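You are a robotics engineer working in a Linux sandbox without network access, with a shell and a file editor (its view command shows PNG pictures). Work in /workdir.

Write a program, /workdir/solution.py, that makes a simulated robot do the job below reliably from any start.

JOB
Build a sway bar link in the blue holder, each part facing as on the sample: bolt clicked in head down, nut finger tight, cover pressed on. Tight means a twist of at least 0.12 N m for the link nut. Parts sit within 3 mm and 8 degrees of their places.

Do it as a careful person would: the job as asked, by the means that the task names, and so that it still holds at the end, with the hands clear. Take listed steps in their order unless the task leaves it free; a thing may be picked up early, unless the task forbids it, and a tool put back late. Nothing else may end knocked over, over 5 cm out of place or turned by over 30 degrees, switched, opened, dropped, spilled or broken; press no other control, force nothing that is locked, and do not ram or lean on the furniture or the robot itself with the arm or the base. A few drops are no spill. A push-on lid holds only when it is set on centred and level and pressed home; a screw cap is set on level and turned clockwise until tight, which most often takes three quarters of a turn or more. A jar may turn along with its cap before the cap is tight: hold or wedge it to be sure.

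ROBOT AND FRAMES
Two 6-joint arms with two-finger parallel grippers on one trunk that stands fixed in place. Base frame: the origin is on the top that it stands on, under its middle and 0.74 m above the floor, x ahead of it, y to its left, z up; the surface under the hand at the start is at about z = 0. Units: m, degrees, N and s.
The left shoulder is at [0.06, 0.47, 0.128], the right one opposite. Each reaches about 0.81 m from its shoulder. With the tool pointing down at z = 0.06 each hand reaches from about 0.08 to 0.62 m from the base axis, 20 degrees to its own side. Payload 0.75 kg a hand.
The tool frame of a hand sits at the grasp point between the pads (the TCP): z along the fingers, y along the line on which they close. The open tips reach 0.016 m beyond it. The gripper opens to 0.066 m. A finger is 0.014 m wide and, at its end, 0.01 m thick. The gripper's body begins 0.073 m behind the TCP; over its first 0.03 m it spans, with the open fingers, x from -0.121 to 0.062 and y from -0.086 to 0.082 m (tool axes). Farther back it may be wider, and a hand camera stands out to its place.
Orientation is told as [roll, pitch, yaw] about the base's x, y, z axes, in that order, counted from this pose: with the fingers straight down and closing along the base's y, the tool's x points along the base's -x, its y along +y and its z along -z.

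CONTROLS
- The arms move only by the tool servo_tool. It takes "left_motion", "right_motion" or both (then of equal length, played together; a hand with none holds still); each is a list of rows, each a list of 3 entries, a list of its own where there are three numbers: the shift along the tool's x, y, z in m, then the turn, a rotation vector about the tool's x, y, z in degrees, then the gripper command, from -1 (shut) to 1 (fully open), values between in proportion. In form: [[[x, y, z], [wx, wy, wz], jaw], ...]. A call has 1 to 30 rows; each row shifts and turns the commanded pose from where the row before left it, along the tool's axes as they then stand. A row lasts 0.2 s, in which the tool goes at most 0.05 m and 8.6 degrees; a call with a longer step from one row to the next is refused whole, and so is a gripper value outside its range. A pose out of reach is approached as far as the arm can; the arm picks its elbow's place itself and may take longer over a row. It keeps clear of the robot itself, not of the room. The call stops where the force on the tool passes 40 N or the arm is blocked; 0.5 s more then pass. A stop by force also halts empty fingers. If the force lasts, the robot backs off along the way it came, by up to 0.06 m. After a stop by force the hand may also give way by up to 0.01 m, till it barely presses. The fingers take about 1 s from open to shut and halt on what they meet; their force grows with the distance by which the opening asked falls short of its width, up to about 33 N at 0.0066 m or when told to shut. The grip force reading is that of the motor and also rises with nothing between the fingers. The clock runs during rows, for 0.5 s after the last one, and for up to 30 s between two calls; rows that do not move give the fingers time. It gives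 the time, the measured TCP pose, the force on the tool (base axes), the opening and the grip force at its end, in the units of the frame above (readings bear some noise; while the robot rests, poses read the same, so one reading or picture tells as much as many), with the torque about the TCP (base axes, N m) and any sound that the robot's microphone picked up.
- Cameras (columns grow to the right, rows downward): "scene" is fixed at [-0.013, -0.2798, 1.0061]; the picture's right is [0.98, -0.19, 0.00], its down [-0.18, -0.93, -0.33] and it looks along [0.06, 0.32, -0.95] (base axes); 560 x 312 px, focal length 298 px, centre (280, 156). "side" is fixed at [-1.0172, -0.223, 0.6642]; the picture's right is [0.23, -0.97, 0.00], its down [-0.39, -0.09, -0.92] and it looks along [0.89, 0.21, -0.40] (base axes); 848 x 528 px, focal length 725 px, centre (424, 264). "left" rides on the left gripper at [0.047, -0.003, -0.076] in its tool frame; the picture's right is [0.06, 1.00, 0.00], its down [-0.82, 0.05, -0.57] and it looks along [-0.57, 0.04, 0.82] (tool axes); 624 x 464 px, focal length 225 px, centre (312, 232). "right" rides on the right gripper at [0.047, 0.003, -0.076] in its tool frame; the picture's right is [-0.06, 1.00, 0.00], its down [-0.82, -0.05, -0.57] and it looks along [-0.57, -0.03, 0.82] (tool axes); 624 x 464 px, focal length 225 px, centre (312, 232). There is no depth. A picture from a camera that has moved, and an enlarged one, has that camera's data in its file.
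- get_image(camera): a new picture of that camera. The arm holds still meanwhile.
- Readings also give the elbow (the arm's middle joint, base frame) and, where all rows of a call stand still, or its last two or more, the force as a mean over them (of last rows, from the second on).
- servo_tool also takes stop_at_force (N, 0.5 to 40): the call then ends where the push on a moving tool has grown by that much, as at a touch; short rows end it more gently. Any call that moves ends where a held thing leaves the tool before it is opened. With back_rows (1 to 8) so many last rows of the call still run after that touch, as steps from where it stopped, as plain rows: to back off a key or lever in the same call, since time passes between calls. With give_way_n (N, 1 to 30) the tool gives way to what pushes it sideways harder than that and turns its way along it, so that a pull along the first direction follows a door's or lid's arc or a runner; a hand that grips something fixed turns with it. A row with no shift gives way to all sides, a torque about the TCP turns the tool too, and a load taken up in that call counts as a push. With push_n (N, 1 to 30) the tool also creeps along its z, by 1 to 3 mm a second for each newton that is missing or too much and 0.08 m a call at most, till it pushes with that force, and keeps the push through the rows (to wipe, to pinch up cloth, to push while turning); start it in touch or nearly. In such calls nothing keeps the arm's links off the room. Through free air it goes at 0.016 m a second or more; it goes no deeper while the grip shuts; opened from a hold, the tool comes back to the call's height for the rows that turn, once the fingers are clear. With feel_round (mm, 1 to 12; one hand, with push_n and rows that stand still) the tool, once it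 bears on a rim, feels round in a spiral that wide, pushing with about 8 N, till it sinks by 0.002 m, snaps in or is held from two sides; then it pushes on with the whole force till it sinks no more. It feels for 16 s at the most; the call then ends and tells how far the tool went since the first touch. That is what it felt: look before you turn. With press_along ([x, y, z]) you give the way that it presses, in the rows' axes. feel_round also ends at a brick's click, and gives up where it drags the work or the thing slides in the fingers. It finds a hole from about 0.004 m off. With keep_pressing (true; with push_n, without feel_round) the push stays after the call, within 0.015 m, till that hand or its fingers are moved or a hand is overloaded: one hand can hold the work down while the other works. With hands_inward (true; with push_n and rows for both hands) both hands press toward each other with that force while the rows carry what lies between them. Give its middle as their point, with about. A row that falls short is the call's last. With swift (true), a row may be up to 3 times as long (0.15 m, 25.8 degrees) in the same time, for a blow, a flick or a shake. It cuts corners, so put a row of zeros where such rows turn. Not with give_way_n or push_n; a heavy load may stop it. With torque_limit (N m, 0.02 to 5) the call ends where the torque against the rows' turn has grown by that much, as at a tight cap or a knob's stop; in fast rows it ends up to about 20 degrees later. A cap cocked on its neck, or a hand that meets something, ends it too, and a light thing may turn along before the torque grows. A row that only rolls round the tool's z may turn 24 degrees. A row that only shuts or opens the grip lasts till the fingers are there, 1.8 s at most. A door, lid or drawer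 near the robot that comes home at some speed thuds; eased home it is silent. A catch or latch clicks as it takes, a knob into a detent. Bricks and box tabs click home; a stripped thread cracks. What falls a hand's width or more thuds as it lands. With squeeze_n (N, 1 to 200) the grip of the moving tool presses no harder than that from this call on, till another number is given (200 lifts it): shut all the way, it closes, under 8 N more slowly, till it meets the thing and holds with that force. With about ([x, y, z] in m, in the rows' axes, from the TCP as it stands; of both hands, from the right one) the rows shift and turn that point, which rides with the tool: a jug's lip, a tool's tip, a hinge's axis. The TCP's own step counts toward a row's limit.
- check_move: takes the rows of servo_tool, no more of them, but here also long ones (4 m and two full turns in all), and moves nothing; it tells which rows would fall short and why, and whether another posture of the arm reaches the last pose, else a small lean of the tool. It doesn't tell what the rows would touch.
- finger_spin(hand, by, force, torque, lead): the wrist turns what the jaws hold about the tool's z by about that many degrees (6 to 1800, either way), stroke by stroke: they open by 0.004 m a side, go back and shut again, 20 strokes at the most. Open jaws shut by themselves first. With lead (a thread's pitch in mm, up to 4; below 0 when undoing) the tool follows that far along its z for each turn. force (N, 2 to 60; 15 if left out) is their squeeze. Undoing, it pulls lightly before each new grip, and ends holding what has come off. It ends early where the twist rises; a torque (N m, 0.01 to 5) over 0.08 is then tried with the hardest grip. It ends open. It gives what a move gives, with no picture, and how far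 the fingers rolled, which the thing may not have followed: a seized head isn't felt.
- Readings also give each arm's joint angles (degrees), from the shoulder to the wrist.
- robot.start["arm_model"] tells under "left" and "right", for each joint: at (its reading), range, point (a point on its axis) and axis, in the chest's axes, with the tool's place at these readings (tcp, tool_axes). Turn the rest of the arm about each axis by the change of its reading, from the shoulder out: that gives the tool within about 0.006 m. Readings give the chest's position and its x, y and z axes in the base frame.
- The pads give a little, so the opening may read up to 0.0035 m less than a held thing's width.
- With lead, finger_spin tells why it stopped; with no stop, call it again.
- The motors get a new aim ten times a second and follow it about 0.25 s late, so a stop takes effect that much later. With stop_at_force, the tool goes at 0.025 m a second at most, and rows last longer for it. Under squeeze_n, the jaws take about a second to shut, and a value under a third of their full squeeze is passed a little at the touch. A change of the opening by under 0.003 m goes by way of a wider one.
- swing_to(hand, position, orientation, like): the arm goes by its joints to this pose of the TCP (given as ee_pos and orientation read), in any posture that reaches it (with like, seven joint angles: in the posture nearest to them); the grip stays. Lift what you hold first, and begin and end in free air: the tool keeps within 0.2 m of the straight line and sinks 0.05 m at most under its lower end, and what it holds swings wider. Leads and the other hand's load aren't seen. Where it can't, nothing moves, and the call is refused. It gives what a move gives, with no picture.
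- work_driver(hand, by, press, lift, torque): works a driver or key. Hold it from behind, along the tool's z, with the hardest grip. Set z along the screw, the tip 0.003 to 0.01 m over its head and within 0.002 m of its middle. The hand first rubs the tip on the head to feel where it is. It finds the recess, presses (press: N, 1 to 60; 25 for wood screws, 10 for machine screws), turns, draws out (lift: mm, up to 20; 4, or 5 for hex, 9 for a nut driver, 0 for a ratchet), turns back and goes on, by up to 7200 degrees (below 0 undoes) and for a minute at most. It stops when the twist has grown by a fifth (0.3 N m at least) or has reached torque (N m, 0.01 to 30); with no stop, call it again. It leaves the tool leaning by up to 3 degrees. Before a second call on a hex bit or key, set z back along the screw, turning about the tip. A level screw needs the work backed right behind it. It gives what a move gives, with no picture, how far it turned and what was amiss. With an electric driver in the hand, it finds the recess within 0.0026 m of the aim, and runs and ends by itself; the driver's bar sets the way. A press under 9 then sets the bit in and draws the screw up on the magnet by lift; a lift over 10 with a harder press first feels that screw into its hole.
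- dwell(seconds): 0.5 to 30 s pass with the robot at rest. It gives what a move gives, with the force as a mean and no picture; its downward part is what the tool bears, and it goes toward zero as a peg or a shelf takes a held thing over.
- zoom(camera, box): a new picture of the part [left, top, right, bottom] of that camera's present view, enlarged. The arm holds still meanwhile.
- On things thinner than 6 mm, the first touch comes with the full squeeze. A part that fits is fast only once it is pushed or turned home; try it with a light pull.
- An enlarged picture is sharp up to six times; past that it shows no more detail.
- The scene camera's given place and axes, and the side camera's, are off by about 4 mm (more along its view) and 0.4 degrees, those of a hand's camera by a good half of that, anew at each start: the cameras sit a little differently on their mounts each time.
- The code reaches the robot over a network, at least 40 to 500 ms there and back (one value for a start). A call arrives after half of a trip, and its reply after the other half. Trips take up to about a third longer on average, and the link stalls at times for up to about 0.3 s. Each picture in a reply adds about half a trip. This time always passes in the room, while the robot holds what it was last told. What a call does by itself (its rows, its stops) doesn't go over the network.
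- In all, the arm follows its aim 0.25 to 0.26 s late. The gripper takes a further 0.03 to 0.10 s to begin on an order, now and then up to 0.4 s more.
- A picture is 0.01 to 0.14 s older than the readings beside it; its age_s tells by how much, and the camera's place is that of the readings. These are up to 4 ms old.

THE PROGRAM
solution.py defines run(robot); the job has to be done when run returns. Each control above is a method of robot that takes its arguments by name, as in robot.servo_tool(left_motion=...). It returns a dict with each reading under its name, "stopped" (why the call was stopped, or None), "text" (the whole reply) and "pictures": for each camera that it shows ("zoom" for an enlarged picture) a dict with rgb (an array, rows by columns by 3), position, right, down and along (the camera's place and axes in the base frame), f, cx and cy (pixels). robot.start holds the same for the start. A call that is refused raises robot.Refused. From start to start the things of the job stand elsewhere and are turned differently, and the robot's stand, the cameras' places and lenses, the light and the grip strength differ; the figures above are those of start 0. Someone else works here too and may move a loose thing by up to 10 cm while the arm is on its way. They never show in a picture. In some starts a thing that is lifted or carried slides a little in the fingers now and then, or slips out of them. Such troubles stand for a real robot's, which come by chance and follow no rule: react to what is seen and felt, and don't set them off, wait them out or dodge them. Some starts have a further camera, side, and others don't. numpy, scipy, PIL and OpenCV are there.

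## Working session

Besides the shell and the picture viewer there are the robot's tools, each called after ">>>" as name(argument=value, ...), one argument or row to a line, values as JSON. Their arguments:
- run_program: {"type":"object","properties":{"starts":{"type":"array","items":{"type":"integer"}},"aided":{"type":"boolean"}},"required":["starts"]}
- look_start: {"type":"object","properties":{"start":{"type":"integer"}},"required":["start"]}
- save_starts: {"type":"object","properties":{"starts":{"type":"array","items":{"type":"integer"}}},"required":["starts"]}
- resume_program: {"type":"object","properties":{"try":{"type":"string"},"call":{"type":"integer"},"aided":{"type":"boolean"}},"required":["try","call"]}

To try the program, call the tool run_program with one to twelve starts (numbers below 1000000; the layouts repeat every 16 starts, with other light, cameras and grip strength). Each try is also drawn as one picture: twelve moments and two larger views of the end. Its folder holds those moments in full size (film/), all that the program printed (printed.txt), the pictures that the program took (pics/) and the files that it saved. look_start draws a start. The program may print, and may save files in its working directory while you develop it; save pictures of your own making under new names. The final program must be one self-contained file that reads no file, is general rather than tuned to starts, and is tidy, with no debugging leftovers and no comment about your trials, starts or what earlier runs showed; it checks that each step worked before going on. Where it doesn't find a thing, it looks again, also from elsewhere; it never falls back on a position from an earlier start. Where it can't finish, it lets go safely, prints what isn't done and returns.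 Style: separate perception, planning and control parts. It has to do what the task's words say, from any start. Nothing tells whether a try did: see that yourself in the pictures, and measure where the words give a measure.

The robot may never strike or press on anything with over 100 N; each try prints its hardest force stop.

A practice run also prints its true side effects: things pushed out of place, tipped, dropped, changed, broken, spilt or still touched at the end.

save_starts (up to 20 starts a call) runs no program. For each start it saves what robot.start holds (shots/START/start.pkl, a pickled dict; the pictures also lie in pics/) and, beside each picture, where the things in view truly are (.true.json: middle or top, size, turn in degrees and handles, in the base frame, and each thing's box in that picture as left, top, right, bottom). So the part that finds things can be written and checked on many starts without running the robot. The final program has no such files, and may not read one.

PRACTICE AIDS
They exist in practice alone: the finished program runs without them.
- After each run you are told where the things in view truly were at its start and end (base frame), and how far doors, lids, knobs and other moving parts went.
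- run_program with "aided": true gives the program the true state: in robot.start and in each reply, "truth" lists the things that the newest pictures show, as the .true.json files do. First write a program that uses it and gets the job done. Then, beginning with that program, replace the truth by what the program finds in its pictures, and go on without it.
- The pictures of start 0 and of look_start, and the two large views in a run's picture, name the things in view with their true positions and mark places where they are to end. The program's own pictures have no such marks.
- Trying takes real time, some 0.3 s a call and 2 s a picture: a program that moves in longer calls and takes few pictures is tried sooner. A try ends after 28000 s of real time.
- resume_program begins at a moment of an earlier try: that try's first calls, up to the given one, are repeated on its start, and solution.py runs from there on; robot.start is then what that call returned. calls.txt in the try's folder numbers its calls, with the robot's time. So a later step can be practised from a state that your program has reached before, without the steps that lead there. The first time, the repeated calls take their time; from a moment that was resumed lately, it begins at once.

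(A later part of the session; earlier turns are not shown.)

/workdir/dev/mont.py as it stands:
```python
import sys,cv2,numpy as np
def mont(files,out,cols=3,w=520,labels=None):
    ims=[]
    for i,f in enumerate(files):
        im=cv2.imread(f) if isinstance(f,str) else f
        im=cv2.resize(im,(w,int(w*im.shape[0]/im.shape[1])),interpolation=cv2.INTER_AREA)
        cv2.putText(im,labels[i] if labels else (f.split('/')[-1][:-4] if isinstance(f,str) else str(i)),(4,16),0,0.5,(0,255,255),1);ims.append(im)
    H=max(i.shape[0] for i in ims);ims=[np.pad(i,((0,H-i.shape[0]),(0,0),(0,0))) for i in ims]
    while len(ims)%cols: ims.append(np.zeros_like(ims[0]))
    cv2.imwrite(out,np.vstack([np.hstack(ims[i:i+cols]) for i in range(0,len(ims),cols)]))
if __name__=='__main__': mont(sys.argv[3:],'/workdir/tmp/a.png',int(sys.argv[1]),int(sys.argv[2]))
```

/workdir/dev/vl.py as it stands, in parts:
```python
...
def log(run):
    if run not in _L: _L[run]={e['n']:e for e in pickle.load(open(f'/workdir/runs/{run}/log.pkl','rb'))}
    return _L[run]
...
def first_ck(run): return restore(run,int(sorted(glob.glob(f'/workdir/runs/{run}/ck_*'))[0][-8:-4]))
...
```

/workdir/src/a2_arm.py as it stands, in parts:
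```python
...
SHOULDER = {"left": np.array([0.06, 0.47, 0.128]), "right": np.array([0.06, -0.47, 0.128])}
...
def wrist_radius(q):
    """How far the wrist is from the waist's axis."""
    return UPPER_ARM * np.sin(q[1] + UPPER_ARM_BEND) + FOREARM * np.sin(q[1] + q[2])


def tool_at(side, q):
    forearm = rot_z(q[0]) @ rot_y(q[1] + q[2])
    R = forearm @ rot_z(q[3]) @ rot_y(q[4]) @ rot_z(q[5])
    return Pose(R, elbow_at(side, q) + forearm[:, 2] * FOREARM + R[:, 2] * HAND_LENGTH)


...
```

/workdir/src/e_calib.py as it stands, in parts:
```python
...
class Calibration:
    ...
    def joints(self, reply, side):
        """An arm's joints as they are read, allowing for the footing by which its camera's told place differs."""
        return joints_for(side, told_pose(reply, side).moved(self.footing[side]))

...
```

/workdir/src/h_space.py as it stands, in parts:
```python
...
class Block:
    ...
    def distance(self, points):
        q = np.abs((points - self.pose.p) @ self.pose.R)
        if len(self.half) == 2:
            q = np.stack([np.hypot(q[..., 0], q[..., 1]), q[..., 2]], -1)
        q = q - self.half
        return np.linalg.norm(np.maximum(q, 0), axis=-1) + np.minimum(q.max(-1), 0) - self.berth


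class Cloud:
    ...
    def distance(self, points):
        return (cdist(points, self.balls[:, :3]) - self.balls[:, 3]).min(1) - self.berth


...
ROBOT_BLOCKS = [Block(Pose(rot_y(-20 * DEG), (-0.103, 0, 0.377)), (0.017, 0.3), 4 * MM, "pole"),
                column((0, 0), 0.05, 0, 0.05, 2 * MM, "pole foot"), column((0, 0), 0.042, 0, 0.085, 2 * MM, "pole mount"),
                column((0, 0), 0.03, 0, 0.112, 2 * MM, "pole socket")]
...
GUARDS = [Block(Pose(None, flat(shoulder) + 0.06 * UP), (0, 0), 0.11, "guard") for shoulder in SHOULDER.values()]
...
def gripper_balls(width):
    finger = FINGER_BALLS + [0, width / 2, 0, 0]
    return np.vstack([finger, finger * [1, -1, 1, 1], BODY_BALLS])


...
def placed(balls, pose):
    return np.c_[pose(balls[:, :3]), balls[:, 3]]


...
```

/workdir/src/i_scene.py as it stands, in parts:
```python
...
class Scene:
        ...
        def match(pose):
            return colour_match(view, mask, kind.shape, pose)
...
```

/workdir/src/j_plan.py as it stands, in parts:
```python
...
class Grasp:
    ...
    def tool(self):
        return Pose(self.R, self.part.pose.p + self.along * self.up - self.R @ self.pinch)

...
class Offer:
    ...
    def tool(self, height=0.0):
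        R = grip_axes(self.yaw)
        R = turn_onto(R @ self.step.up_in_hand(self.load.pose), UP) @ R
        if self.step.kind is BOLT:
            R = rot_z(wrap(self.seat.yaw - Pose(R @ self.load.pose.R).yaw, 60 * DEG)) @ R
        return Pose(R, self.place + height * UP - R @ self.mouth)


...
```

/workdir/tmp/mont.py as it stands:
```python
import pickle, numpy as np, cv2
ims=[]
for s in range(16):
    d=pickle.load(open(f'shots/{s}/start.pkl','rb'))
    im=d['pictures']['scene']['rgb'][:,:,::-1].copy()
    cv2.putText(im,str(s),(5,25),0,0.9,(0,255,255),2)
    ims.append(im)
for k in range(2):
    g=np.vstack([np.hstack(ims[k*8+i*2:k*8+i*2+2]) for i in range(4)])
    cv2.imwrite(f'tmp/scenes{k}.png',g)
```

```bash
cd /workdir; cat src/h_space.py; cat dev/vl.py
```

```text
# ======================================================================
# Planning: free space, and routes through it
# ======================================================================

class Block:
    """A box, or with two half sizes (radius, half length) a cylinder, that is kept clear of by a berth."""

    def __init__(self, pose, half, berth=0.0, name=""):
        self.pose, self.half, self.berth, self.name = pose, np.array(half, float), berth, name
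        self.reach = norm(self.half) + berth

    def distance(self, points):
        q = np.abs((points - self.pose.p) @ self.pose.R)
        if len(self.half) == 2:
            q = np.stack([np.hypot(q[..., 0], q[..., 1]), q[..., 2]], -1)
        q = q - self.half
        return np.linalg.norm(np.maximum(q, 0), axis=-1) + np.minimum(q.max(-1), 0) - self.berth


class Cloud:
    """Balls (x, y, z, radius) that are kept clear of like a block."""

    def __init__(self, balls, berth, name):
        self.balls, self.berth, self.name = balls, berth, name
        self.pose = Pose(None, balls[:, :3].mean(0))
        self.reach = (np.linalg.norm(balls[:, :3] - self.pose.p, axis=1) + balls[:, 3]).max() + berth

    def distance(self, points):
        return (cdist(points, self.balls[:, :3]) - self.balls[:, 3]).min(1) - self.berth


def column(at, radius, low, high, berth=0.0, name=""):
    return Block(Pose(None, (at[0], at[1], (low + high) / 2)), (radius, (high - low) / 2), berth, name)


ROBOT_BLOCKS = [Block(Pose(rot_y(-20 * DEG), (-0.103, 0, 0.377)), (0.017, 0.3), 4 * MM, "pole"),
                column((0, 0), 0.05, 0, 0.05, 2 * MM, "pole foot"), column((0, 0), 0.042, 0, 0.085, 2 * MM, "pole mount"),
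                column((0, 0), 0.03, 0, 0.112, 2 * MM, "pole socket")]
for shoulder in SHOULDER.values():
    ROBOT_BLOCKS += [column(shoulder, 0.062, 0, 0.16, 4 * MM, "turret"),
                     column(shoulder, 0.105, 0, 0.02, 0, "arm foot"),
                     Block(Pose(None, (shoulder[0] - 0.13, shoulder[1], 0.035)), (0.07, 0.05, 0.035), 4 * MM, "arm box")]
GUARDS = [Block(Pose(None, flat(shoulder) + 0.06 * UP), (0, 0), 0.11, "guard") for shoulder in SHOULDER.values()]
OUTSKIRTS = [Block(Pose(None, (x, y, 0.13)), (0.1, 0.25, 0.14), name="outskirts")
             for x, y in ((0.56, -0.2), (0.56, 0.2), (0.51, -0.67), (-0.36, -0.2), (-0.36, 0.2))]
TABLE = Block(Pose(None, (0, 0, -0.5)), (2, 2, 0.5), name="table")


def finger_balls():
    """Balls (x, y, z, radius) that fill a shut gripper's finger on the +y side."""
    balls = []
    for h in (1, 3, 6, 10, 15, 21, 28, 36, 46, 58, 72):
        inner, outer = 0.07 * h, min(2.2 + 0.42 * h, 31)
        r = (outer - inner) / 2
        low, high = max(-3.2 - 0.4 * h, -29) + r, min(8 + 0.3 * h, 29) - r
        balls += [(x, inner + r, 16.7 - h, r) for x in np.linspace(low, high, 3)]
    return np.array(balls) * MM


FINGER_BALLS = finger_balls()
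BODY_BALLS = np.array([(x, y, -86, 17) for x in (-8, 8) for y in range(-70, 71, 20)]
                      + [(51, 0, -82, 13), (34, 0, -90, 12), (-96, 0, -102, 26), (-78, 0, -115, 26), (-45, 0, -122, 22)]
                      + [(0, 0, z, 30) for z in (-125, -160, -200)]) * MM


def gripper_balls(width):
    finger = FINGER_BALLS + [0, width / 2, 0, 0]
    return np.vstack([finger, finger * [1, -1, 1, 1], BODY_BALLS])


def part_balls(kind, pose):
    """Balls that fill a part."""
    if kind is BOLT:
        balls = [(0, 0, z, 5) for z in range(-72, 80, 8)] + [(*heading(k)[:2] * 6, -78.8, 3.2) for k in np.arange(6) * 60 * DEG]
    else:
        radius, half = kind.radius / MM, kind.half / MM
        r = min(0.6 * radius, half)
        balls = [(*heading(a)[:2] * (radius - r), z, r) for a in np.arange(8) * 45 * DEG
                 for z in np.unique(np.linspace(r - half, half - r, int(half / r) + 1))]
    return placed(np.array(balls) * MM, pose)


def placed(balls, pose):
    return np.c_[pose(balls[:, :3]), balls[:, 3]]


def arm_balls(side, q, wrist):
    elbow, share = elbow_at(side, q), np.linspace(0, 1, 8)[:, None]
    links = np.vstack([wrist + share * (elbow - wrist), elbow + 0.45 * share[1::2] * (SHOULDER[side] - elbow)])
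    return np.c_[links, np.full(len(links), 0.036)]


class Space:
    """The room that one arm has, with the balls that its hand and what it holds fill."""

    def __init__(self, side, blocks, balls):
        self.side, self.blocks, self.balls = side, blocks, balls

    def gaps(self, tools, joints=None):
        """For each tool pose the least distance to a block."""
        balls = np.array([placed(self.balls, tool) for tool in tools])
        if joints is not None:
            arms = [arm_balls(self.side, q, tool.p - HAND_LENGTH * tool.axis) for q, tool in zip(joints, tools)]
            balls = np.concatenate([balls, arms], 1)
        centres, radii = balls[..., :3], balls[..., 3]
        least = np.full(len(tools), 0.05)
        for block in self.blocks:
            near = np.linalg.norm(centres - block.pose.p, axis=-1) < block.reach + radii + 0.05
            if near.any():
                np.minimum.at(least, near.nonzero()[0], block.distance(centres[near]) - radii[near])
        return least

    def gap(self, tools):
        """The least distance along some tool poses; below zero where the arm cannot take one of them."""
        joints = [self.reach(tool) for tool in tools]
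        return -1.0 if any(q is None for q in joints) else float(self.gaps(tools, joints).min())

    def reach(self, tool):
        q = joints_for(self.side, tool)
        usable = q is not None and (q > SAFE_LOW).all() and (q < SAFE_HIGH).all() and wrist_radius(q) > 0.05
        return q if usable else None

    def passable(self, a, b, wanted):
        steps = int(stride(a, b) / (8 * MM)) + 2
        joints = np.linspace(a, b, steps)
        return all((self.gaps([tool_at(self.side, q) for q in part], part) >= wanted(part)).all()
                   for part in (joints[::5], joints))

    def route(self, start, goal, berth=20 * MM):
        """Joint waypoints from start to goal that keep the berth, but for as near as the two ends lie."""
        ends = np.array([start, goal])
        end_gaps = self.gaps([tool_at(self.side, q) for q in ends], ends)

        def wanted(joints):
            away = np.array([stride(joints, end) for end in ends])
            return np.minimum(berth, (end_gaps[:, None] - 1.5 * MM + 0.1 * away).min(0))

        def free(a, b):
            return self.passable(a, b, wanted)

        if free(start, goal):
            return [start, goal]
        path = self.grow_trees(start, goal, free)
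        return path and shortened(path, free)

    def grow_trees(self, start, goal, free):
        chance = np.random.default_rng(0)
        trees = [[[start]], [[goal]]]
        for turn in range(500):
            mine, other = trees[turn % 2], trees[1 - turn % 2]
            aim = self.sample(chance, start, goal, min(1.0, 0.3 + turn / 80))
            if aim is None:
                continue
            branch = min(mine, key=lambda path: stride(path[-1], aim))
            share = min(1.0, chance.choice([0.04, 0.1, 0.3]) / max(stride(branch[-1], aim), 1e-9))
            aim = branch[-1] + share * (aim - branch[-1])
            if free(branch[-1], aim):
                mine.append(branch + [aim])
                for far in sorted(other, key=lambda path: stride(path[-1], aim))[:2]:
                    if free(aim, far[-1]):
                        path = mine[-1] + far[::-1]
                        return path[::-1] if turn % 2 else path
        return None

    def sample(self, chance, start, goal, width):
        """A posture with the tool over the work area, somewhere about the way from start to goal."""
        tool = tool_at(self.side, start + chance.uniform(-0.1, 1.1) * (goal - start))
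        point = np.clip(tool.p + width * chance.normal(size=3) * [0.12, 0.12, 0.05] + 0.05 * UP,
                        (-0.15, -0.45, 0.06), (0.36, 0.45, 0.33))
        upright = turn_onto(tool.axis, unit(tool.axis - chance.uniform(0, 2) * UP)) @ tool.R
        return self.reach(Pose(rot_z(width * chance.normal() * 60 * DEG) @ upright, point))


SAFE_LOW = np.maximum(JOINT_LOW + 7 * DEG, np.array([-180, -180, 24, -100, 15, -180]) * DEG)
SAFE_HIGH = JOINT_HIGH - np.array([7, 5, 5, 75, 5, 7]) * DEG
LEVERS = np.array([0.45, 0.45, 0.35, 0.2, 0.2, 0.12])


def stride(a, b):
    """About how far (m) the hand's parts move between two postures."""
    return np.linalg.norm((a - b) * LEVERS, axis=-1)


def shortened(path, free):
    for _ in range(2):
        dense = [path[0]] + [a + share * (b - a) for a, b in zip(path, path[1:]) for share in (0.33, 0.67, 1)]
        path, k = [dense[0]], 0
        while k < len(dense) - 1:
            k = next((j for j in range(len(dense) - 1, k + 1, -1) if free(dense[k], dense[j])), k + 1)
            path.append(dense[k])
        path.reverse()
    return path
import pickle,glob,sys,json,time
import os
for _f in sorted(os.listdir('/workdir/src')):
    if _f.endswith('.py'): exec(compile(open('/workdir/src/'+_f).read(),_f,'exec'))
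from mont import mont
np.set_printoptions(precision=2,suppress=True,linewidth=200)
_L={}
def log(run):
    if run not in _L: _L[run]={e['n']:e for e in pickle.load(open(f'/workdir/runs/{run}/log.pkl','rb'))}
    return _L[run]
def view(run,n):
    c=dict(list(log(run)[n]['r']['cams'].values())[0]);c['rgb']=cv2.imread(f'/workdir/runs/{run}/im_{n:04d}.png')[:,:,::-1]
    return View(c,log(run)[n]['args']['camera'])
def draw(v,items,k=2,crop=True,hiders=()):
    im=cv2.resize(v.rgb[:,:,::-1],None,fx=k,fy=k,interpolation=cv2.INTER_CUBIC);U=[]
    for sh,po in items:
        P,uv,n=visible_edges(v,sh,po,hiders);U.append(uv)
        for u in uv: cv2.circle(im,tuple(int(round((x*k-0.5)*16)) for x in u),14,(0,255,0),-1,cv2.LINE_AA,4)
    if crop and len(np.vstack(U)):
        U=np.vstack(U)*k;c=(U.min(0)+U.max(0))/2;r=max((U.max(0)-U.min(0)).max()*0.58,30)
        im=cv2.getRectSubPix(im,(int(2*r),int(2*r)),tuple(map(float,c)))
    return im
def shapefit(make,x0,obs,free,prior=None,sc=(5,3,2,1.5,1.2,1.2)):
    """obs: list of [view,pose]; make(dict)->Shape"""
    x=dict(x0)
    for s in sc:
        sh=make(x);Js=[];n=len(free);rows=[]
        for i,o in enumerate(obs):
            v,po=o[:2];P,uv,nr=visible_edges(v,sh,po,spacing=3);f,w=find_edges(v,uv,nr,s)
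            J=np.zeros((len(P),n+6*len(obs)));J[:,n+6*i:n+6*i+6]=edge_jacobian(v,P,nr,po.p)
            for j,k in enumerate(free):
                y=dict(x);y[k]+=0.02;P2,uv2,n2=visible_edges(v,make(y),po,spacing=3)
                from scipy.spatial import cKDTree
                d,ix=cKDTree(np.c_[P2,n2*0.002]).query(np.c_[P,nr*0.002])
                dd=((uv2[ix]-uv)*(nr+n2[ix])/2).sum(1)/0.02;dd[d>0.0006]=0;dd[np.abs(dd)>2*v.f/v.pose.inv(po.p)[2]*MM]=0;J[:,j]=dd
            rows.append((J,f,w))
        J,f,w=(np.concatenate(z) for z in zip(*rows));st=np.zeros(J.shape[1])
        pr=np.diag(np.r_[np.ones(n)*3,np.tile([1e3,1e3,1e3,100,100,100],len(obs))])
        for _ in range(8):
            W=w/(1+((f-J@st)/(0.6*s))**2)**2;H=J.T@(J*W[:,None])+pr;st=np.linalg.solve(H,J.T@(W*f))
        for j,k in enumerate(free): x[k]+=st[j]
        for i,o in enumerate(obs): o[1]=o[1].nudged(st[n+6*i:n+6*i+6])
    sd=np.sqrt(np.diag(np.linalg.inv(H)))[:n]
    print({k:(round(float(x[k]),2),round(float(s),2)) for k,s in zip(free,sd)},'score',np.mean(w*np.exp(-0.5*(f-J@st)**2)))
    return x
def heat(v,po,rmax,z0,z1,st=0.1,rmin=3):
    a=np.linspace(0,2*np.pi,90,endpoint=False);rs=np.arange(rmin,rmax,st);zs=np.arange(z0,z1,st)
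    b=cv2.GaussianBlur(v.tone,(0,0),0.8);gx,gy=(cv2.Sobel(b,cv2.CV_32F,*d)/8 for d in ((1,0),(0,1)));g=np.sqrt((gx**2+gy**2).sum(2));g=(g/(g+0.3)).astype(np.float32)
    H=[]
    for z in zs:
        P=np.stack([rs[:,None]*np.cos(a),rs[:,None]*np.sin(a),np.full((len(rs),len(a)),z)],-1)*MM
        uv=(v.pixels(po(P))-0.5).astype(np.float32);H.append(cv2.remap(g,uv[...,0],uv[...,1],cv2.INTER_LINEAR).mean(1))
    H=np.array(H);pk=np.argwhere(H==cv2.dilate(H,np.ones((9,7))));pk=pk[np.argsort(-H[pk[:,0],pk[:,1]])][:10]
    return H,[(round(float(rs[j]),2),round(float(zs[i]),2),round(float(H[i,j]),2)) for i,j in pk]
def pv(run,n):
    c=json.load(open(f'/workdir/runs/{run}/pics/{n}.json'));c['rgb']=cv2.imread(f'/workdir/runs/{run}/pics/{n}.png')[:,:,::-1];return View(c)
def truth(s):
    T={}
    for f in glob.glob(f'/workdir/shots/{s%16}/pics/*.true.json'):
        for t in json.load(open(f))['things']: T[(t['name'],tuple(t['centre']))]=t
    return list(T.values())

def start(s): return pickle.load(open(f'/workdir/shots/{s}/start.pkl','rb'))
def tboards(s):
    o={}
    for t in truth(s):
        if t['name']=='bolt board': o['bolt board']=Pose(rot_z(t['yaw']*DEG),t['centre'][:2]+[0])
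        if t['name']=='link nut':
            R=rot_z((t['yaw']+180)*DEG);o['nut board']=Pose(R,flat(t['centre'])-R@np.array([-0.03,0.065,0]))
    return o
def mosaic(run):
    c=pickle.load(open(f'/workdir/runs/{run}/mosaic.pkl','rb'));c['rgb']=cv2.imread(f'/workdir/runs/{run}/mosaic.png')[:,:,::-1];v=View(c,'scene');v.blind=v.rgb.max(2)==0;return v
def note(*a): print(*a)
_src=open('/workdir/dev/xlib.py').read()
exec(_src[_src.index('def _named'):_src.index('def checkpoint')]);LOG=None
def restore(run,n): return _U(open('/workdir/runs/%s/ck_%04d.pkl'%(run,n),'rb')).load()
def first_ck(run): return restore(run,int(sorted(glob.glob(f'/workdir/runs/{run}/ck_*'))[0][-8:-4]))
def remosaic(run,rig,n0=None,points=None,detail=0.75*MM):
    L=log(run)
    if n0 is None: n0=min(n for n,e in L.items() if e['fn']=='get_image')
    it=iter(range(n0,9999));cam=L[n0]['args']['camera']
    def link(control,**k):
        n=next(it);key,c=list(L[n]['r']['cams'].items())[0];c=dict(c);c['rgb']=cv2.imread(f'/workdir/runs/{run}/im_{n:04d}.png')[:,:,::-1];return {'pictures':{key:c}}
    rig.eyes.link=link
    if cam in SIDES: rig.hands[cam].width=0.066
    keep=rig.calibration.mounts['scene'].value.copy()
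    if cam=='scene' and n0<15: rig.calibration.mounts['scene'].value[:]=0
    v=rig.eyes.mosaic(cam,WORK_AREA if points is None else points,detail);rig.calibration.mounts['scene'].value[:]=keep
    return rig.calibration.adopt(v)
def mos(s):
    c=pickle.load(open(f'/workdir/tmp/mos/{s}.pkl','rb'));R,p=c['told']
    v=View(dict(rgb=c['rgb'],f=c['f'],cx=c['c'][0],cy=c['c'][1],position=p,right=R[:,0],down=R[:,1],along=R[:,2]),'scene');v.blind=c['blind'].copy();return v
def allmos(): return sorted(int(x[:-4]) for x in os.listdir('/workdir/tmp/mos'))
def fresh_scene(): return Scene(Calibration(start(0)))
```

```bash
cd /workdir/runs; grep -v '   seen' 037_start80/notes.txt | sed -n '14,45p' | cut -c1-200
```

```text
[38] fixture right nut board doubt 0.8 score 0.73 True 1.65122292053341 [ 1.1   0.3  -0.13  0.27 -0.01 -0.12]
[40] fixture right nut board doubt 0.8 score 0.72 True 0.9021869524122808 [ 0.21  0.21  0.66  0.05 -0.2  -0.02]
[42] fixture right nut board doubt 1.5 score 0.62 True 2.6610783351793823 [ 0.09  3.11 -0.23 -0.03 -0.24  0.3 ]
[43] tips right 0.8
[45] fixture right holder doubt 1.8 score 0.57 True 4.697641535702806 [ 1.05  3.84 -3.46  1.4  -1.43  0.02]
[47] fixture right holder doubt 0.8 score 0.61 True 1.444916021598383 [ 0.05  0.72 -1.01 -0.45 -1.02  0.13]
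[47] sample 0.94324076 1.2394116 [ 0.29 -0.14] [ 0.29 -0.14  0.  ] 0.5104835578478953
[47] CHECKPOINT step 0 t=119
[47] TAKE bolt ('bolt board', 3) left cost 0.4 clearance 7 bite 8.0 axis [ 0.03 -0.17 -0.98]
[51] refit bolt 0.55 [-0.72 -1.31 -0.21  0.11 -0.22  0.07] [100.12 203.67  90.79]
[53] refit bolt 0.64 [0.38 0.1  0.13 0.16 0.03 0.01] [100.49 203.77  90.92]
[53] settled 0 [ 0.  -0.  -1.2] 0.25 [0.38 0.08 0.11]
[55] settled 1 [ 0.59  0.03 -0.02] 0.59 [-0.17 -0.04  0.13]
[56] gripped 8.4 [-0.43  0.53  0.09]
[57] TROUBLE the bolt has slipped out of the fingers
[70] sample 0.9444905 1.2621639 [ 0.29 -0.14] [ 0.29 -0.14  0.  ] 0.5070079084857102
[70] search ['bolt'] -0.02 0.17
[74] search ['bolt'] 0.2 0.3
[79] search ['bolt'] 0.22 0.08
[84] search ['bolt'] 0.22 -0.1
[91] search ['bolt'] 0.2 -0.3
[96] search ['bolt'] -0.02 -0.2
[101] TROUBLE no bolt is found
[113] sample 0.94246054 1.2547625 [ 0.29 -0.14] [ 0.29 -0.14  0.  ] 0.5043882092027393
[113] search ['bolt'] -0.02 0.17
[118] search ['bolt'] 0.2 0.3
[123] search ['bolt'] 0.22 0.08
[128] search ['bolt'] 0.22 -0.1
[135] search ['bolt'] 0.2 -0.3
[140] search ['bolt'] -0.02 -0.2
[145] TROUBLE no bolt is found
[157] sample 0.94395083 1.2621639 [ 0.29 -0.14] [ 0.29 -0.14  0.  ] 0.5100056121985546
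```

```bash
cd /workdir/dev; cat > q.py <<'E'
from vl import *
import re
def show(run,a,b,side=None):
    L=log(run)
    for n in range(a,b+1):
        if n not in L: continue
        e=L[n];r=e['r'];ar=e['args']
        if e['fn'] in('zoom','get_image'): print(n,e['fn'],ar.get('camera'));continue
        s=side or ('left' if 'left_motion' in ar or ar.get('hand')=='left' else 'right')
        rows=ar.get(s+'_motion',[])
        txt=' | '.join(l for l in r['text'].splitlines() if not re.match(r'(left|right)_|chest|clock|(left|right) joints',l))[:260]
        print(n,e['fn'][:5],s[0],len(rows),'jaw',rows and round(rows[-1][2],2),'t%.1f'%r['clock'],np.array(r[s+'_ee_pos'])*1000,'w%.1f'%(r[s+'_width']*1000),'g',r[s+'_gripper_force'],'F',r[s+'_force'],'T',r[s+'_wrist_torque'][2],'q6',r[s+'_joint angles'][6],r['stopped'] or '',txt if r['stopped'] or 'heard' in txt or 'short' in txt else '')
if __name__=='__main__': show(sys.argv[1],int(sys.argv[2]),int(sys.argv[3]))
E
python3 q.py 037_start80 52 58; python3 - <<'E'
from vl import *
print(log('037_start80')[57]['r']['text'])
E
grep -n 'TROUBLE\|STOPPED' ../runs/037_start89/notes.txt ../runs/037_start92/notes.txt | cut -c1-260 | head -20
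```

```text
52 servo l 5 jaw -0.27 t143.2 [104.9 203.7 191. ] w24.3 g 0.0 F [1.4, 0.5, 5.4] T 0.03 q6 -0.4  
53 zoom left
54 servo l 5 jaw -0.27 t145.2 [105.7 198.9 166.3] w24.3 g 0.0 F [-0.7, 0.2, 5.3] T 0.01 q6 -0.5  
55 servo l 2 jaw -0.27 t146.2 [105.1 199.8 165.9] w24.3 g 0.1 F [1.3, -1.7, -0.3] T -0.06 q6 -0.4  
56 servo l 4 jaw -1.0 t148.0 [105.1 200.2 165.9] w8.4 g 33.4 F [-0.1, 2.5, 0.2] T -0.03 q6 -0.4  
57 servo l 7 jaw -1.0 t150.0 [104.8 200.8 198.2] w0.2 g 25.2 F [0.6, -1.4, -7.0] T 0.0 q6 -0.6  
58 servo l 3 jaw -0.63 t151.4 [105.  200.9 199.1] w12.0 g 0.1 F [2.0, -2.4, -4.2] T 0.01 q6 -0.4  
clock: 150.0
left_ee_pos: [0.1048, 0.2008, 0.1982]
left_orientation: [3.6, -9.6, -84.5]
left_force: [0.6, -1.4, -7.0]
left_wrist_torque: [-0.32, 0.08, 0.0]
left_width: 0.0002
left_gripper_force: 25.2
left_joint angles: [83.0, -22.3, 0.0, 118.7, -3.5, 74.1, -0.6]
left_elbow: [0.0502, 0.5281, 0.4271]
right_ee_pos: [0.264, -0.472, 0.2801]
right_orientation: [0.0, 1.6, -3.3]
right_force: [0.8, -0.1, -0.4]
right_wrist_torque: [0.04, -0.02, 0.01]
right_width: 0.066
right_gripper_force: 0.1
right_joint angles: [-0.6, -27.3, 0.0, 106.1, 0.1, 102.8, 2.6]
right_elbow: [-0.0269, -0.4655, 0.4214]
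left joints allow a turn about the tool's z of: [170.0, -170.0]
chest position: [-0.0001, 0.0001, 0.1279]
chest axes: [[1.0, 0.0, 0.0], [0.0, 1.0, 0.0], [0.0, 0.0, 1.0]]
../runs/037_start89/notes.txt:302:[443] STOPPED stopped in row 23 (right hand): the held thing left the tool; the commanded pose is now the measured one
../runs/037_start89/notes.txt:303:[443] TROUBLE the right arm was stopped: stopped in row 23 (right hand): the held thing left the tool; the commanded pose is now the measured one
../runs/037_start89/notes.txt:305:[446] TROUBLE servo_tool was refused: row 2 steps farther than a row can; nothing moved
../runs/037_start89/notes.txt:307:[448] TROUBLE servo_tool was refused: row 2 steps farther than a row can; nothing moved
../runs/037_start89/notes.txt:309:[450] TROUBLE servo_tool was refused: row 2 steps farther than a row can; nothing moved
../runs/037_start89/notes.txt:311:[452] TROUBLE servo_tool was refused: row 2 steps farther than a row can; nothing moved
../runs/037_start89/notes.txt:313:[454] TROUBLE servo_tool was refused: row 2 steps farther than a row can; nothing moved
../runs/037_start89/notes.txt:315:[456] TROUBLE servo_tool was refused: row 2 steps farther than a row can; nothing moved
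../runs/037_start89/notes.txt:317:[458] TROUBLE servo_tool was refused: row 2 steps farther than a row can; nothing moved
../runs/037_start89/notes.txt:319:[460] TROUBLE servo_tool was refused: row 2 steps farther than a row can; nothing moved
../runs/037_start89/notes.txt:321:[462] TROUBLE servo_tool was refused: row 2 steps farther than a row can; nothing moved
../runs/037_start92/notes.txt:282:[436] STOPPED stopped in row 18 (right hand): the held thing left the tool; the commanded pose is now the measured one
../runs/037_start92/notes.txt:283:[436] TROUBLE the right arm was stopped: stopped in row 18 (right hand): the held thing left the tool; the commanded pose is now the measured one
../runs/037_start92/notes.txt:290:[451] TROUBLE a nut is not where it was seen
../runs/037_start92/notes.txt:302:[482] TROUBLE a nut is not where it was seen
../runs/037_start92/notes.txt:309:[497] TROUBLE a nut is not where it was seen
../runs/037_start92/notes.txt:316:[512] TROUBLE a nut is not where it was seen
../runs/037_start92/notes.txt:323:[527] TROUBLE a nut is not where it was seen
../runs/037_start92/notes.txt:330:[542] TROUBLE a nut is not where it was seen
../runs/037_start92/notes.txt:342:[572] TROUBLE neither hand can get at a nut
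```

```bash
cd /workdir/dev; sed -n '288,306p' ../runs/037_start89/notes.txt | cut -c1-180; python3 q.py 037_start89 438 447; echo;  sed -n '270,284p' ../runs/037_start92/notes.txt | cut -c1-180; python3 q.py 037_start92 431 439
```

```text
[426] refit nut 0.57 [-0.31 -0.04  0.46  0.22 -0.1  -0.03] [   6.74 -230.71   23.46]
[428] refit nut 0.72 [-0.08  0.11  0.21 -0.06  0.14  0.01] [   6.66 -230.6    23.66]
[429] settled 1 [-0.21  0.41 -0.6 ] 0.68 [ 0.19  0.01 -0.2 ]
[430] settled 0 [-0.11 -0.   -0.04] 0.12 [-0.2  -0.06 -0.22]
[431] gripped 16.1 [-0.19  0.2  -0.46]
[433] load 0.72 [ 0.18 -0.12  0.32 -0.12 -0.01  0.2 ] [ 0.05 -0.12 14.07] [ -0.04  -0.12 -57.3 ]
[433] OFFER right cost 1.0 [81.98 12.53 78.26 -0.12 89.17  1.99]
[433] CHECKPOINT held nut t=789
[435] load 0.6 [-0.01  0.    0.06 -0.05 -0.02 -0.11] [ 0.04 -0.12 14.13] [ -0.02  -0.16 -57.3 ]
[436] sight 0.74 164 [-0.65 -0.49  0.49  0.17  0.04 -0.01] [118.93 -51.42 174.49]
[440] settled 3 [-0.08 -0.12  0.12] 0.13 [-0.13  0.13  0.03]
[441] load 0.64 [ 0.01 -0.   -0.02  0.07  0.05  0.1 ] [ 0.04 -0.12 14.11] [ -0.06  -0.09 -57.3 ]
[441] settled 0 [-0.34 -0.34  0.27] 0.44 [-0.07  0.34  0.  ]
[442] sunk [-0.25 -0.15 -2.5 ]
[443] STOPPED stopped in row 23 (right hand): the held thing left the tool; the commanded pose is now the measured one
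[443] TROUBLE the right arm was stopped: stopped in row 23 (right hand): the held thing left the tool; the commanded pose is now the measured one
[446] REFUSED servo_tool row 2 steps farther than a row can; nothing moved
[446] TROUBLE servo_tool was refused: row 2 steps farther than a row can; nothing moved
[448] REFUSED servo_tool row 2 steps farther than a row can; nothing moved
438 servo r 5 jaw -1.0 t798.6 [113.3 -44.4 207.8] w16.1 g 26.1 F [-1.8, -10.1, -2.8] T -0.03 q6 5.0  
439 servo r 2 jaw -1.0 t799.7 [114.6 -43.8 207.8] w16.1 g 25.9 F [1.9, 6.9, 5.1] T 0.01 q6 5.0  
440 servo r 1 jaw -1.0 t800.6 [114.  -43.8 207.7] w16.1 g 25.9 F [1.3, 3.0, 0.6] T 0.05 q6 5.1  
441 zoom right
442 servo r 6 jaw -1.0 t803.2 [113.8 -43.2 201.2] w16.1 g 26.0 F [-2.4, -12.3, 3.7] T 0.01 q6 5.0  
443 servo r 23 jaw -1.0 t808.3 [ 96.2 -46.5 198.7] w0.0 g 20.1 F [-1.3, -1.2, -1.5] T 0.03 q6 -132.1 stopped in row 23 (right hand): the held thing left the tool; the commanded pose is now the measured one stopped in row 23 (right hand): the held thing left the tool; the commanded pose is now the measured one
444 servo r 4 jaw -1.0 t809.9 [ 97.3 -47.1 213.1] w0.0 g 20.1 F [-1.4, -8.5, -7.7] T 0.02 q6 -131.9  
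445 swing r 0 jaw [] t810.8 [ 97.3 -47.1 213.3] w0.0 g 19.9 F [-0.9, 1.2, 0.0] T 0.0 q6 -131.8  
447 servo r 2 jaw -1.0 t812.2 [ 97.3 -47.1 213.4] w0.0 g 20.3 F [-0.5, -3.8, -3.2] T -0.02 q6 -131.8  

[421] settled 0 [ 0.57 -1.35 -1.  ] 1.17 [-0.51 -0.06 -0.21]
[423] settled 1 [-0.26 -0.44  0.07] 0.54 [ 0.22  0.16 -0.6 ]
[424] gripped 16.1 [ 0.34  0.13 -0.06]
[426] load 0.69 [ 0.21 -0.03 -0.27  0.11  0.02 -0.1 ] [ 0.49 -0.03 13.86] [  0.1   -0.16 -57.3 ]
[426] OFFER right cost 1.4 [ 83.4   38.34  36.74  -0.18 105.    -6.65]
[426] CHECKPOINT held nut t=687
[428] load 0.66 [-0.02 -0.    0.06  0.1   0.04  0.  ] [ 0.47 -0.04 13.92] [  0.06  -0.06 -57.3 ]
[429] sight 0.74 155 [-0.39  0.3   0.68 -0.51  0.07 -0.01] [120.33  48.67 174.68]
[433] settled 3 [ 0.17 -0.06  1.45] 0.22 [ 0.05  0.04 -0.06]
[434] load 0.64 [ 0.03  0.   -0.02 -0.14  0.07 -0.07] [ 0.5  -0.03 13.91] [ -0.01  -0.19 -57.3 ]
[434] settled 0 [-0.06 -0.15  1.09] 0.05 [ 0.13 -0.16 -0.09]
[435] sunk [-0.13 -0.   -2.74]
[436] STOPPED stopped in row 18 (right hand): the held thing left the tool; the commanded pose is now the measured one
[436] TROUBLE the right arm was stopped: stopped in row 18 (right hand): the held thing left the tool; the commanded pose is now the measured one
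[449] sample 0.8840514 2.2362418 [ 0.33 -0.04] [ 0.34 -0.04  0.  ] 0.5381922601626855
431 servo r 2 jaw -1.0 t697.4 [116.6  52.3 211.3] w16.1 g 32.9 F [-2.3, -12.8, -9.3] T 0.04 q6 -10.1  
432 servo r 5 jaw -1.0 t699.0 [116.3  54.9 206.7] w16.1 g 33.4 F [0.2, -0.5, 3.8] T 0.06 q6 -10.1  
433 servo r 2 jaw -1.0 t700.0 [116.2  53.7 205.3] w16.1 g 33.1 F [0.0, -1.2, 0.2] T -0.03 q6 -10.1  
434 zoom right
435 servo r 6 jaw -1.0 t702.5 [116.3  54.4 199.9] w16.1 g 33.0 F [-3.4, -24.8, -5.0] T -0.02 q6 -10.2  
436 servo r 21 jaw -1.0 t706.6 [ 99.5  55.5 197.7] w0.0 g 25.6 F [-1.7, -18.8, -8.7] T 0.0 q6 -115.8 stopped in row 18 (right hand): the held thing left the tool; the commanded pose is now the measured one stopped in row 18 (right hand): the held thing left the tool; the commanded pose is now the measured one
437 servo r 8 jaw -1.0 t708.9 [ 99.8  55.7 208.3] w0.0 g 25.7 F [-2.4, -25.4, -9.9] T 0.07 q6 -115.6  
438 swing r 0 jaw [] t709.7 [100.1  55.7 209.9] w0.0 g 25.6 F [0.5, 5.9, 1.7] T -0.06 q6 -115.5  
439 servo r 27 jaw -1.0 t715.8 [ 276.4 -463.1  280.7] w0.0 g 26.2 F [9.6, 0.2, 7.0] T 0.05 q6 -3.7  
```

```bash
cd /workdir/runs; for s in 82 84 85 90; do echo == $s; grep 'rolled back\|sunk\|stroke' 037_start$s/notes.txt | tail -14 | grep -v 'stroke False' | cut -c1-170; grep '   twist\|^.[0-9]*. twist' 037_start$s/notes.txt | tail -6 | cut -c1-200; done
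```

```text
== 82
[335] sunk [ 0.07 -0.63 -4.81]
[372] sunk [ 0.96 -0.16 -2.77]
[407] sunk [ 0.03  1.28 -9.54]
[443] sunk [-0.74 -0.27 -2.83]
[444] rolled back [-2.75 -3.07 -4.62]
[663] stroke True 0.6426078989388545 [ 0.67  2.54 -0.78] [118.27  49.66 177.2 ] [-0.26  0.11  0.4 ] 0.0183
[691] sunk [ 0.39 -0.48 -7.44]
[658]    twist -84 0.07 16.2 192.2
[659]    twist -67 0.05 16.2 192.1
[660]    twist -50 0.16 16.2 192.0
[661]    twist -34 0.41 16.3 192.0
[662]    twist -17 0.47 16.6 191.8
[663]    twist 1 0.40 18.3 191.7
== 84
[517] sunk [ 0.39 -0.08 -0.15]
[537] sunk [-0.73 -1.25 -4.37]
[573] sunk [0.45 1.63 0.44]
[592] sunk [-1.28 -1.36 -2.62]
[593] rolled back [-1.04  0.6  -4.99]
[800] stroke True 11.88972875845099 [-1.45 -0.65 -0.99] [130.29   0.86 178.57] [-0.39 -0.24  0.4 ] 0.0178
[848] sunk [-0.08  0.79 -5.37]
[795]    twist -72 0.07 16.1 194.9
[796]    twist -55 0.08 16.1 194.8
[797]    twist -38 0.21 16.1 194.7
[798]    twist -22 0.25 16.1 194.6
[799]    twist -5 0.42 16.5 194.5
[800]    twist 12 0.40 17.8 194.3
== 85
[329] sunk [ 0.03 -0.89 -3.23]
[357] sunk [ 0.11  0.83 -4.84]
[386] sunk [ 0.35  0.98 -3.88]
[421] sunk [-0.24  0.1  -2.25]
[422] rolled back [-2.09 -2.41 -4.27]
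[630] stroke True -18.463831982215265 [ 0.35  0.04 -0.99] [118.86 -47.98 178.05] [-0.11  0.1   0.34] 0.0176
[657] sunk [-0.51  0.81 -7.05]
[625]    twist -102 0.05 16.5 192.7
[626]    twist -85 0.04 16.5 192.6
[627]    twist -69 0.11 16.5 192.6
[628]    twist -52 0.15 16.5 192.5
[629]    twist -36 0.34 16.2 192.4
[630]    twist -18 0.34 17.6 191.9
== 90
[343] sunk [-0.07 -0.25 -2.89]
[380] sunk [-0.1  -0.92 -4.74]
[416] sunk [-0.42  0.88 -7.06]
[444] sunk [-0.31 -0.21 -2.48]
[445] rolled back [-2.3  -3.26 -3.72]
[677] stroke True -132.49859715716636 [ 0.02 -0.07 -0.1 ] [121.35  52.36 179.71] [-0.26 -0.13 -0.1 ] 0.016
[704] sunk [ 0.23 -0.6  -5.41]
[664]    twist 107 0.06 16.0 196.5
[665]    twist 124 0.03 16.0 196.3
[666]    twist 141 0.15 16.0 196.2
[667]    twist 157 0.28 16.0 196.1
[677] twist the left arm was stopped: stopped in row 3 (left hand): the torque grew by the amount asked; the commanded pose is now the measured one -132.49859715716636 [-0.26 -0.13 -0.1 ] 0.016
[677]    twist -132 -0.10 16.0 194.2
```

```bash
cd /workdir/dev; python3 q.py 037_start82 443 446;python3 q.py 037_start84 592 594; python3 q.py 037_start85 421 423; python3 q.py 037_start90 444 446;  python3 q.py 037_start90 452 457; echo; grep -n -m3 -B8 'STOPPED' ../runs/037_start87/notes.txt | head -12 | cut -c1-330;  grep -m1 -B6 'STOPPED' ../runs/037_start82/notes.txt | cut -c1-330
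```

```text
443 servo r 8 jaw -1.0 t757.9 [117.1  48.  208.1] w16.3 g 33.0 F [-1.5, -1.4, 8.4] T -0.12 q6 5.5  
444 servo r 23 jaw -1.0 t763.2 [115.1  44.8 206.3] w16.0 g 33.3 F [-6.1, -37.5, -7.9] T -0.08 q6 -149.4  
445 servo r 3 jaw -1.0 t764.5 [115.2  44.8 206.4] w16.0 g 33.1 F [-0.4, -1.0, 8.8] T 0.03 q6 -149.5  
446 servo r 3 jaw -1.0 t765.9 [114.3  45.  206.3] w16.3 g 32.7 F [-4.1, -29.5, -6.4] T -0.02 q6 -132.6  
592 servo l 5 jaw -1.0 t1071.0 [127.9  -2.5 201.2] w16.1 g 32.9 F [-1.4, 1.3, 6.0] T 0.0 q6 -2.8  
593 servo l 22 jaw -1.0 t1076.3 [128.2  -1.3 198.8] w18.6 g 32.7 F [-1.4, 2.4, 6.2] T -0.3 q6 148.7  
594 servo l 3 jaw -1.0 t1077.8 [128.1  -1.5 198.7] w18.5 g 33.1 F [-2.2, 19.2, -2.4] T 0.04 q6 149.0  
421 servo r 4 jaw -1.0 t823.8 [119.9 -43.5 199.9] w16.1 g 25.9 F [-3.0, -16.5, -0.1] T 0.02 q6 -2.8  
422 servo r 21 jaw -1.0 t829.0 [118.4 -44.8 197.8] w16.1 g 25.8 F [-1.2, 2.2, 15.4] T -0.07 q6 -149.2  
423 servo r 3 jaw -1.0 t830.5 [118.4 -45.  197.8] w16.1 g 25.9 F [-2.8, -17.2, -0.2] T 0.0 q6 -149.4  
444 servo r 8 jaw -1.0 t736.4 [126.6  52.9 197.7] w16.3 g 33.1 F [-1.7, -13.5, 1.8] T 0.04 q6 -4.1  
445 servo r 21 jaw -1.0 t741.2 [124.6  49.7 196.5] w16.0 g 32.3 F [-1.4, 6.0, 19.1] T -0.06 q6 -149.7  
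446 servo r 3 jaw -1.0 t742.4 [124.6  49.6 196.6] w16.0 g 33.0 F [-0.8, -5.4, 5.6] T 0.02 q6 -149.9  
452 servo r 3 jaw -1.0 t749.7 [123.9  53.9 195.8] w16.0 g 33.0 F [-1.2, -14.8, -7.2] T 0.17 q6 -48.4  
453 servo r 3 jaw -1.0 t750.9 [124.8  54.4 195.5] w16.0 g 33.3 F [-0.5, -4.8, -3.9] T 0.08 q6 -31.3  
454 servo r 3 jaw -1.0 t752.4 [126.   54.6 195.3] w16.0 g 33.2 F [4.0, 30.6, 18.1] T 0.07 q6 -14.1  
455 servo r 3 jaw -1.0 t753.1 [126.   54.8 195.3] w16.0 g 32.9 F [2.2, 16.4, 7.3] T -0.05 q6 -14.1 stopped in row 1 (right hand): the force on the tool passed its limit at 40 N (the readings are from after the stop); the commanded pose is now the measured one stops so far: 1, the hardest at 40 N | stopped in row 1 (right hand): the force on the tool passed its limit at 40 N (the readings are from after the stop); the commanded pose is now the measured one
456 servo r 3 jaw -0.15 t754.5 [126.   54.8 195.3] w28.2 g 0.0 F [1.3, 7.2, 2.9] T -0.02 q6 -14.1  
457 servo r 5 jaw -0.15 t756.0 [125.8  54.3 194.2] w28.2 g 0.1 F [-2.8, -29.5, -10.7] T 0.01 q6 -14.1  

265-[407] settled 0 [-0.2  -0.01  0.83] 0.22 [ 0.05  0.05 -0.19]
266-[408] sunk [-0.21  0.7  -7.73]
267-[409] load 0.8 [ 0.02  0.   -0.03 -0.01  0.04  0.  ] [ 1.91 -0.08 10.06] [ 9.65  0.28 56.48]
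268-[410] down [  0.17   1.04 -30.83]
269-[415] sight 0.79 229 [-0.37  1.1  -0.12 -0.22  0.03  0.  ] [ 77.14 -44.75 160.88]
270-[415] CHECKPOINT step 9 t=736
271-[415] TAKE washer ('nut board', 2) right cost 2.5 clearance 7 bite 3.8 axis [-0.17 -0.01 -0.98]
272-[417] refit washer 0.8 [-0.34 -2.13 -0.41 -0.17 -0.36 -0.  ] [ 159.96 -343.11   17.19]
273:[418] STOPPED right hand out of reach, approached as far as the arm can: row 5 (row 5: the arm would meet the robot's body; short by 0.007 m and 0.0 degrees)
274-[418] TROUBLE the right arm was stopped: out of reach
275-[431] sample 0.8697747 2.312191 [ 0.29 -0.13] [ 0.3  -0.13  0.  ] 0.5493124895790182
276-[431]    seen spacer [ 50.84 -26.92  15.69] [ 0.57  0.76 -0.31] 0.28 0.61
[126] CHECKPOINT step 2 t=243
[128] examined bushing [155.39 321.01  12.9 ] [0.23 0.87 0.44] -> [155.45 320.44  13.67] [0.23 0.89 0.38] [(0.72, 67), (0.34, 129), (0.72, 67), (0.31, 108), (0.3, 132)]
[128] TAKE bushing None left cost 3.1 clearance 7 bite 7.0 axis [-0.18 -0.09 -0.98]
[130] refit bushing 0.68 [-0.1   0.38 -0.72  0.23 -0.05 -0.02] [155.35 320.81  12.95]
[132] refit bushing 0.61 [-0.11 -0.39  0.   -0.02 -0.01  0.02] [155.24 320.43  12.95]
[134] settled 2 [-0.49 -0.39 -0.4 ] 0.64 [ 0.4  -0.25 -0.31]
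[135] STOPPED stops so far: 1, the hardest at 44 N | stopped in row 7 (left hand): the force on the tool passed its limit at 44 N (the readings are from after the stop); the commanded pose is now the measured one
```

```bash
cd /workdir/dev; python3 q.py 037_start82 129 137; python3 - <<'E'
from vl import *
for run,n,s in (('037_start82',135,'left'),('037_start87',418,'right')):
    r=log(run)[n]['r'];print(r[s+'_joint angles'],r[s+'_orientation'],r[s+'_ee_pos'],r[s+'_elbow'],r[s+'_wrist_torque'])
    rig=first_ck(run).rig
    q=rig.calibration.joints(r,s);tool=tool_at(s,q)
    b=placed(gripper_balls(r[s+'_width']),tool)
    for blk in ROBOT_BLOCKS+GUARDS:
        d=blk.distance(b[:,:3])-b[:,3]
        if d.min()<0.04: print('  ',blk.name,round(d.min()*1000,1),gripper_balls(r[s+'_width'])[d.argmin()]*1000)
    print(' wrist radius',wrist_radius(q), 'tool',tool.p-SHOULDER[s],tool.R)
E
grep -A6 'TROUBLE' ../runs/037_start82/notes.txt | grep -v seen | head -20 | cut -c1-200; grep -n 'STOPPED\|TAKE' ../runs/037_start87/notes.txt | tail -20 | cut -c1-220 | uniq -f1 | head; cat ../src/a2_arm.py
```

```text
129 servo l 11 jaw 0.24 t252.1 [165.9 317.1  69.6] w40.2 g 0.0 F [-0.5, -0.7, 7.8] T -0.12 q6 -63.2  
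130 zoom left
131 servo l 7 jaw 0.24 t254.6 [161.  315.8  44.2] w40.2 g 0.0 F [1.4, 2.0, 8.4] T -0.13 q6 -63.9  
132 zoom left
133 servo l 2 jaw 0.24 t256.2 [160.8 316.3  43.9] w40.2 g 0.1 F [4.2, -5.2, -1.8] T -0.01 q6 -64.1  
134 servo l 1 jaw 0.24 t257.2 [160.3 315.9  44.2] w40.2 g 0.1 F [6.8, -6.2, -1.0] T -0.08 q6 -64.2  
135 servo l 7 jaw 0.24 t259.5 [155.8 316.2  25.2] w38.3 g 0.1 F [-0.1, 0.6, -10.9] T 0.14 q6 -63.9 stopped in row 7 (left hand): the force on the tool passed its limit at 44 N (the readings are from after the stop); the commanded pose is now the measured one stops so far: 1, the hardest at 44 N | stopped in row 7 (left hand): the force on the tool passed its limit at 44 N (the readings are from after the stop); the commanded pose is now the measured one
136 servo l 10 jaw 0.24 t262.3 [156.1 314.   61.6] w41.3 g 0.1 F [2.2, -0.6, -12.4] T 0.08 q6 -60.4  
137 swing l 0 jaw [] t263.1 [156.3 313.9  62.3] w41.3 g 0.1 F [0.6, -3.2, 0.3] T -0.09 q6 -60.5  
[43.8, -16.5, 0.0, 151.7, 17.5, 48.3, -63.9] [-9.9, -8.8, -94.7] [0.1558, 0.3162, 0.0252] [0.0443, 0.4881, 0.436] [-0.22, -0.25, 0.14]
   guard 19.8 [  8. -70. -86.  17.]
 wrist radius 0.18347998686889352 tool [ 0.1  -0.15 -0.1 ] [[ 0.08  0.98 -0.18]
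 [ 0.98 -0.11 -0.14]
 [-0.15 -0.17 -0.97]]
[43.6, -21.6, 0.0, 146.9, 3.6, 64.8, -142.5] [3.9, -9.9, -176.0] [0.1643, -0.355, 0.0592] [0.0204, -0.5079, 0.4316] [-0.24, 0.24, 0.08]
   turret 28.5 [ -96.    0. -102.   26.]
   arm foot 37.4 [-2.33 24.3  15.7   1.28]
   guard 12.3 [-15.15  38.26 -41.3   11.25]
 wrist radius 0.18848496323686412 tool [ 0.1   0.11 -0.07] [[ 0.98  0.08 -0.17]
 [ 0.07 -0.99 -0.08]
 [-0.17  0.07 -0.98]]
[135] TROUBLE the left arm was stopped: stopped in row 7 (left hand): the force on the tool passed its limit at 44 N (the readings are from after the stop); the commanded pose is now the measured one
[148] sample 0.9229811 2.4808793 [ 0.33 -0.04] [ 0.34 -0.04  0.  ] 0.6182043973423537
271:[415] TAKE washer ('nut board', 2) right cost 2.5 clearance 7 bite 3.8 axis [-0.17 -0.01 -0.98]
273:[418] STOPPED right hand out of reach, approached as far as the arm can: row 5 (row 5: the arm would meet the robot's body; short by 0.007 m and 0.0 degrees)
279:[431] TAKE washer ('nut board', 2) right cost 2.5 clearance 7 bite 3.8 axis [-0.17 -0.01 -0.98]
281:[434] STOPPED right hand out of reach, approached as far as the arm can: row 5 (row 5: the arm would meet the robot's body; short by 0.005 m and 0.0 degrees)
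287:[447] TAKE washer ('nut board', 2) right cost 2.5 clearance 7 bite 3.8 axis [-0.17 -0.01 -0.98]
289:[450] STOPPED right hand out of reach, approached as far as the arm can: row 5 (row 5: the arm would meet the robot's body; short by 0.006 m and 0.0 degrees)
295:[463] TAKE washer ('nut board', 2) right cost 2.5 clearance 7 bite 3.8 axis [-0.17 -0.01 -0.98]
297:[466] STOPPED right hand out of reach, approached as far as the arm can: row 5 (row 5: the arm would meet the robot's body; short by 0.007 m and 0.0 degrees)
303:[479] TAKE washer ('nut board', 2) right cost 2.5 clearance 7 bite 3.8 axis [-0.17 -0.01 -0.98]
305:[482] STOPPED right hand out of reach, approached as far as the arm can: row 5 (row 5: the arm would meet the robot's body; short by 0.006 m and 0.0 degrees)


# ======================================================================
# Geometry: the arms' joints
# ======================================================================

SIDES = ("left", "right")
SHOULDER = {"left": np.array([0.06, 0.47, 0.128]), "right": np.array([0.06, -0.47, 0.128])}
HAND_CAMERA = {"left": (0.047, -0.003, -0.076), "right": (0.047, 0.003, -0.076)}
UPPER_ARM, UPPER_ARM_BEND = np.hypot(0.3, 0.05955), np.arctan2(0.05955, 0.3)
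FOREARM, HAND_LENGTH = 0.3, 0.1997
JOINT_LOW = np.array([-175, -104, 2, -175, -105, -175]) * DEG
JOINT_HIGH = np.array([175, 70, 178, 175, 126, 175]) * DEG
FULL_WIDTH = 0.066
DOWN = np.diag([-1.0, 1.0, -1.0])


def elbow_at(side, q):
    return SHOULDER[side] + rot_z(q[0]) @ rot_y(q[1] + UPPER_ARM_BEND)[:, 2] * UPPER_ARM


def wrist_radius(q):
    """How far the wrist is from the waist's axis."""
    return UPPER_ARM * np.sin(q[1] + UPPER_ARM_BEND) + FOREARM * np.sin(q[1] + q[2])


def tool_at(side, q):
    forearm = rot_z(q[0]) @ rot_y(q[1] + q[2])
    R = forearm @ rot_z(q[3]) @ rot_y(q[4]) @ rot_z(q[5])
    return Pose(R, elbow_at(side, q) + forearm[:, 2] * FOREARM + R[:, 2] * HAND_LENGTH)


def joints_for(side, pose):
    """The joint angles, elbow up and wrist bent down, that put the tool at a pose; None beyond reach."""
    wrist = pose.p - pose.axis * HAND_LENGTH - SHOULDER[side]
    waist, out = np.arctan2(wrist[1], wrist[0]), np.hypot(wrist[0], wrist[1])
    cosine = (wrist @ wrist - UPPER_ARM ** 2 - FOREARM ** 2) / (2 * UPPER_ARM * FOREARM)
    if abs(cosine) > 1:
        return None
    bend = np.arccos(cosine)
    lean = np.arctan2(out, wrist[2]) - np.arctan2(FOREARM * np.sin(bend), UPPER_ARM + FOREARM * cosine)
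    M = (rot_z(waist) @ rot_y(lean + bend)).T @ pose.R
    return np.array([waist, lean - UPPER_ARM_BEND, bend + UPPER_ARM_BEND, np.arctan2(M[1, 2], M[0, 2]),
                     np.arccos(np.clip(M[2, 2], -1, 1)), np.arctan2(M[2, 1], -M[2, 0])])


def told_pose(reply, side):
    R = Rotation.from_euler("xyz", reply[side + "_orientation"], degrees=True).as_matrix() @ DOWN
    return Pose(R, reply[side + "_ee_pos"])


def grip_axes(yaw, pitch=0.0):
    """Tool axes that point down, turned by yaw; with pitch the wrist leans to the hand camera's side."""
    return rot_z(yaw) @ rot_y(-pitch) @ DOWN


def joint_slope(side, q, point):
    """How a point of the tool moves for a turn of each joint."""
    here = tool_at(side, q)(point)
    return np.transpose([(tool_at(side, q + step)(point) - here) / 1e-6 for step in np.eye(6) * 1e-6])
```

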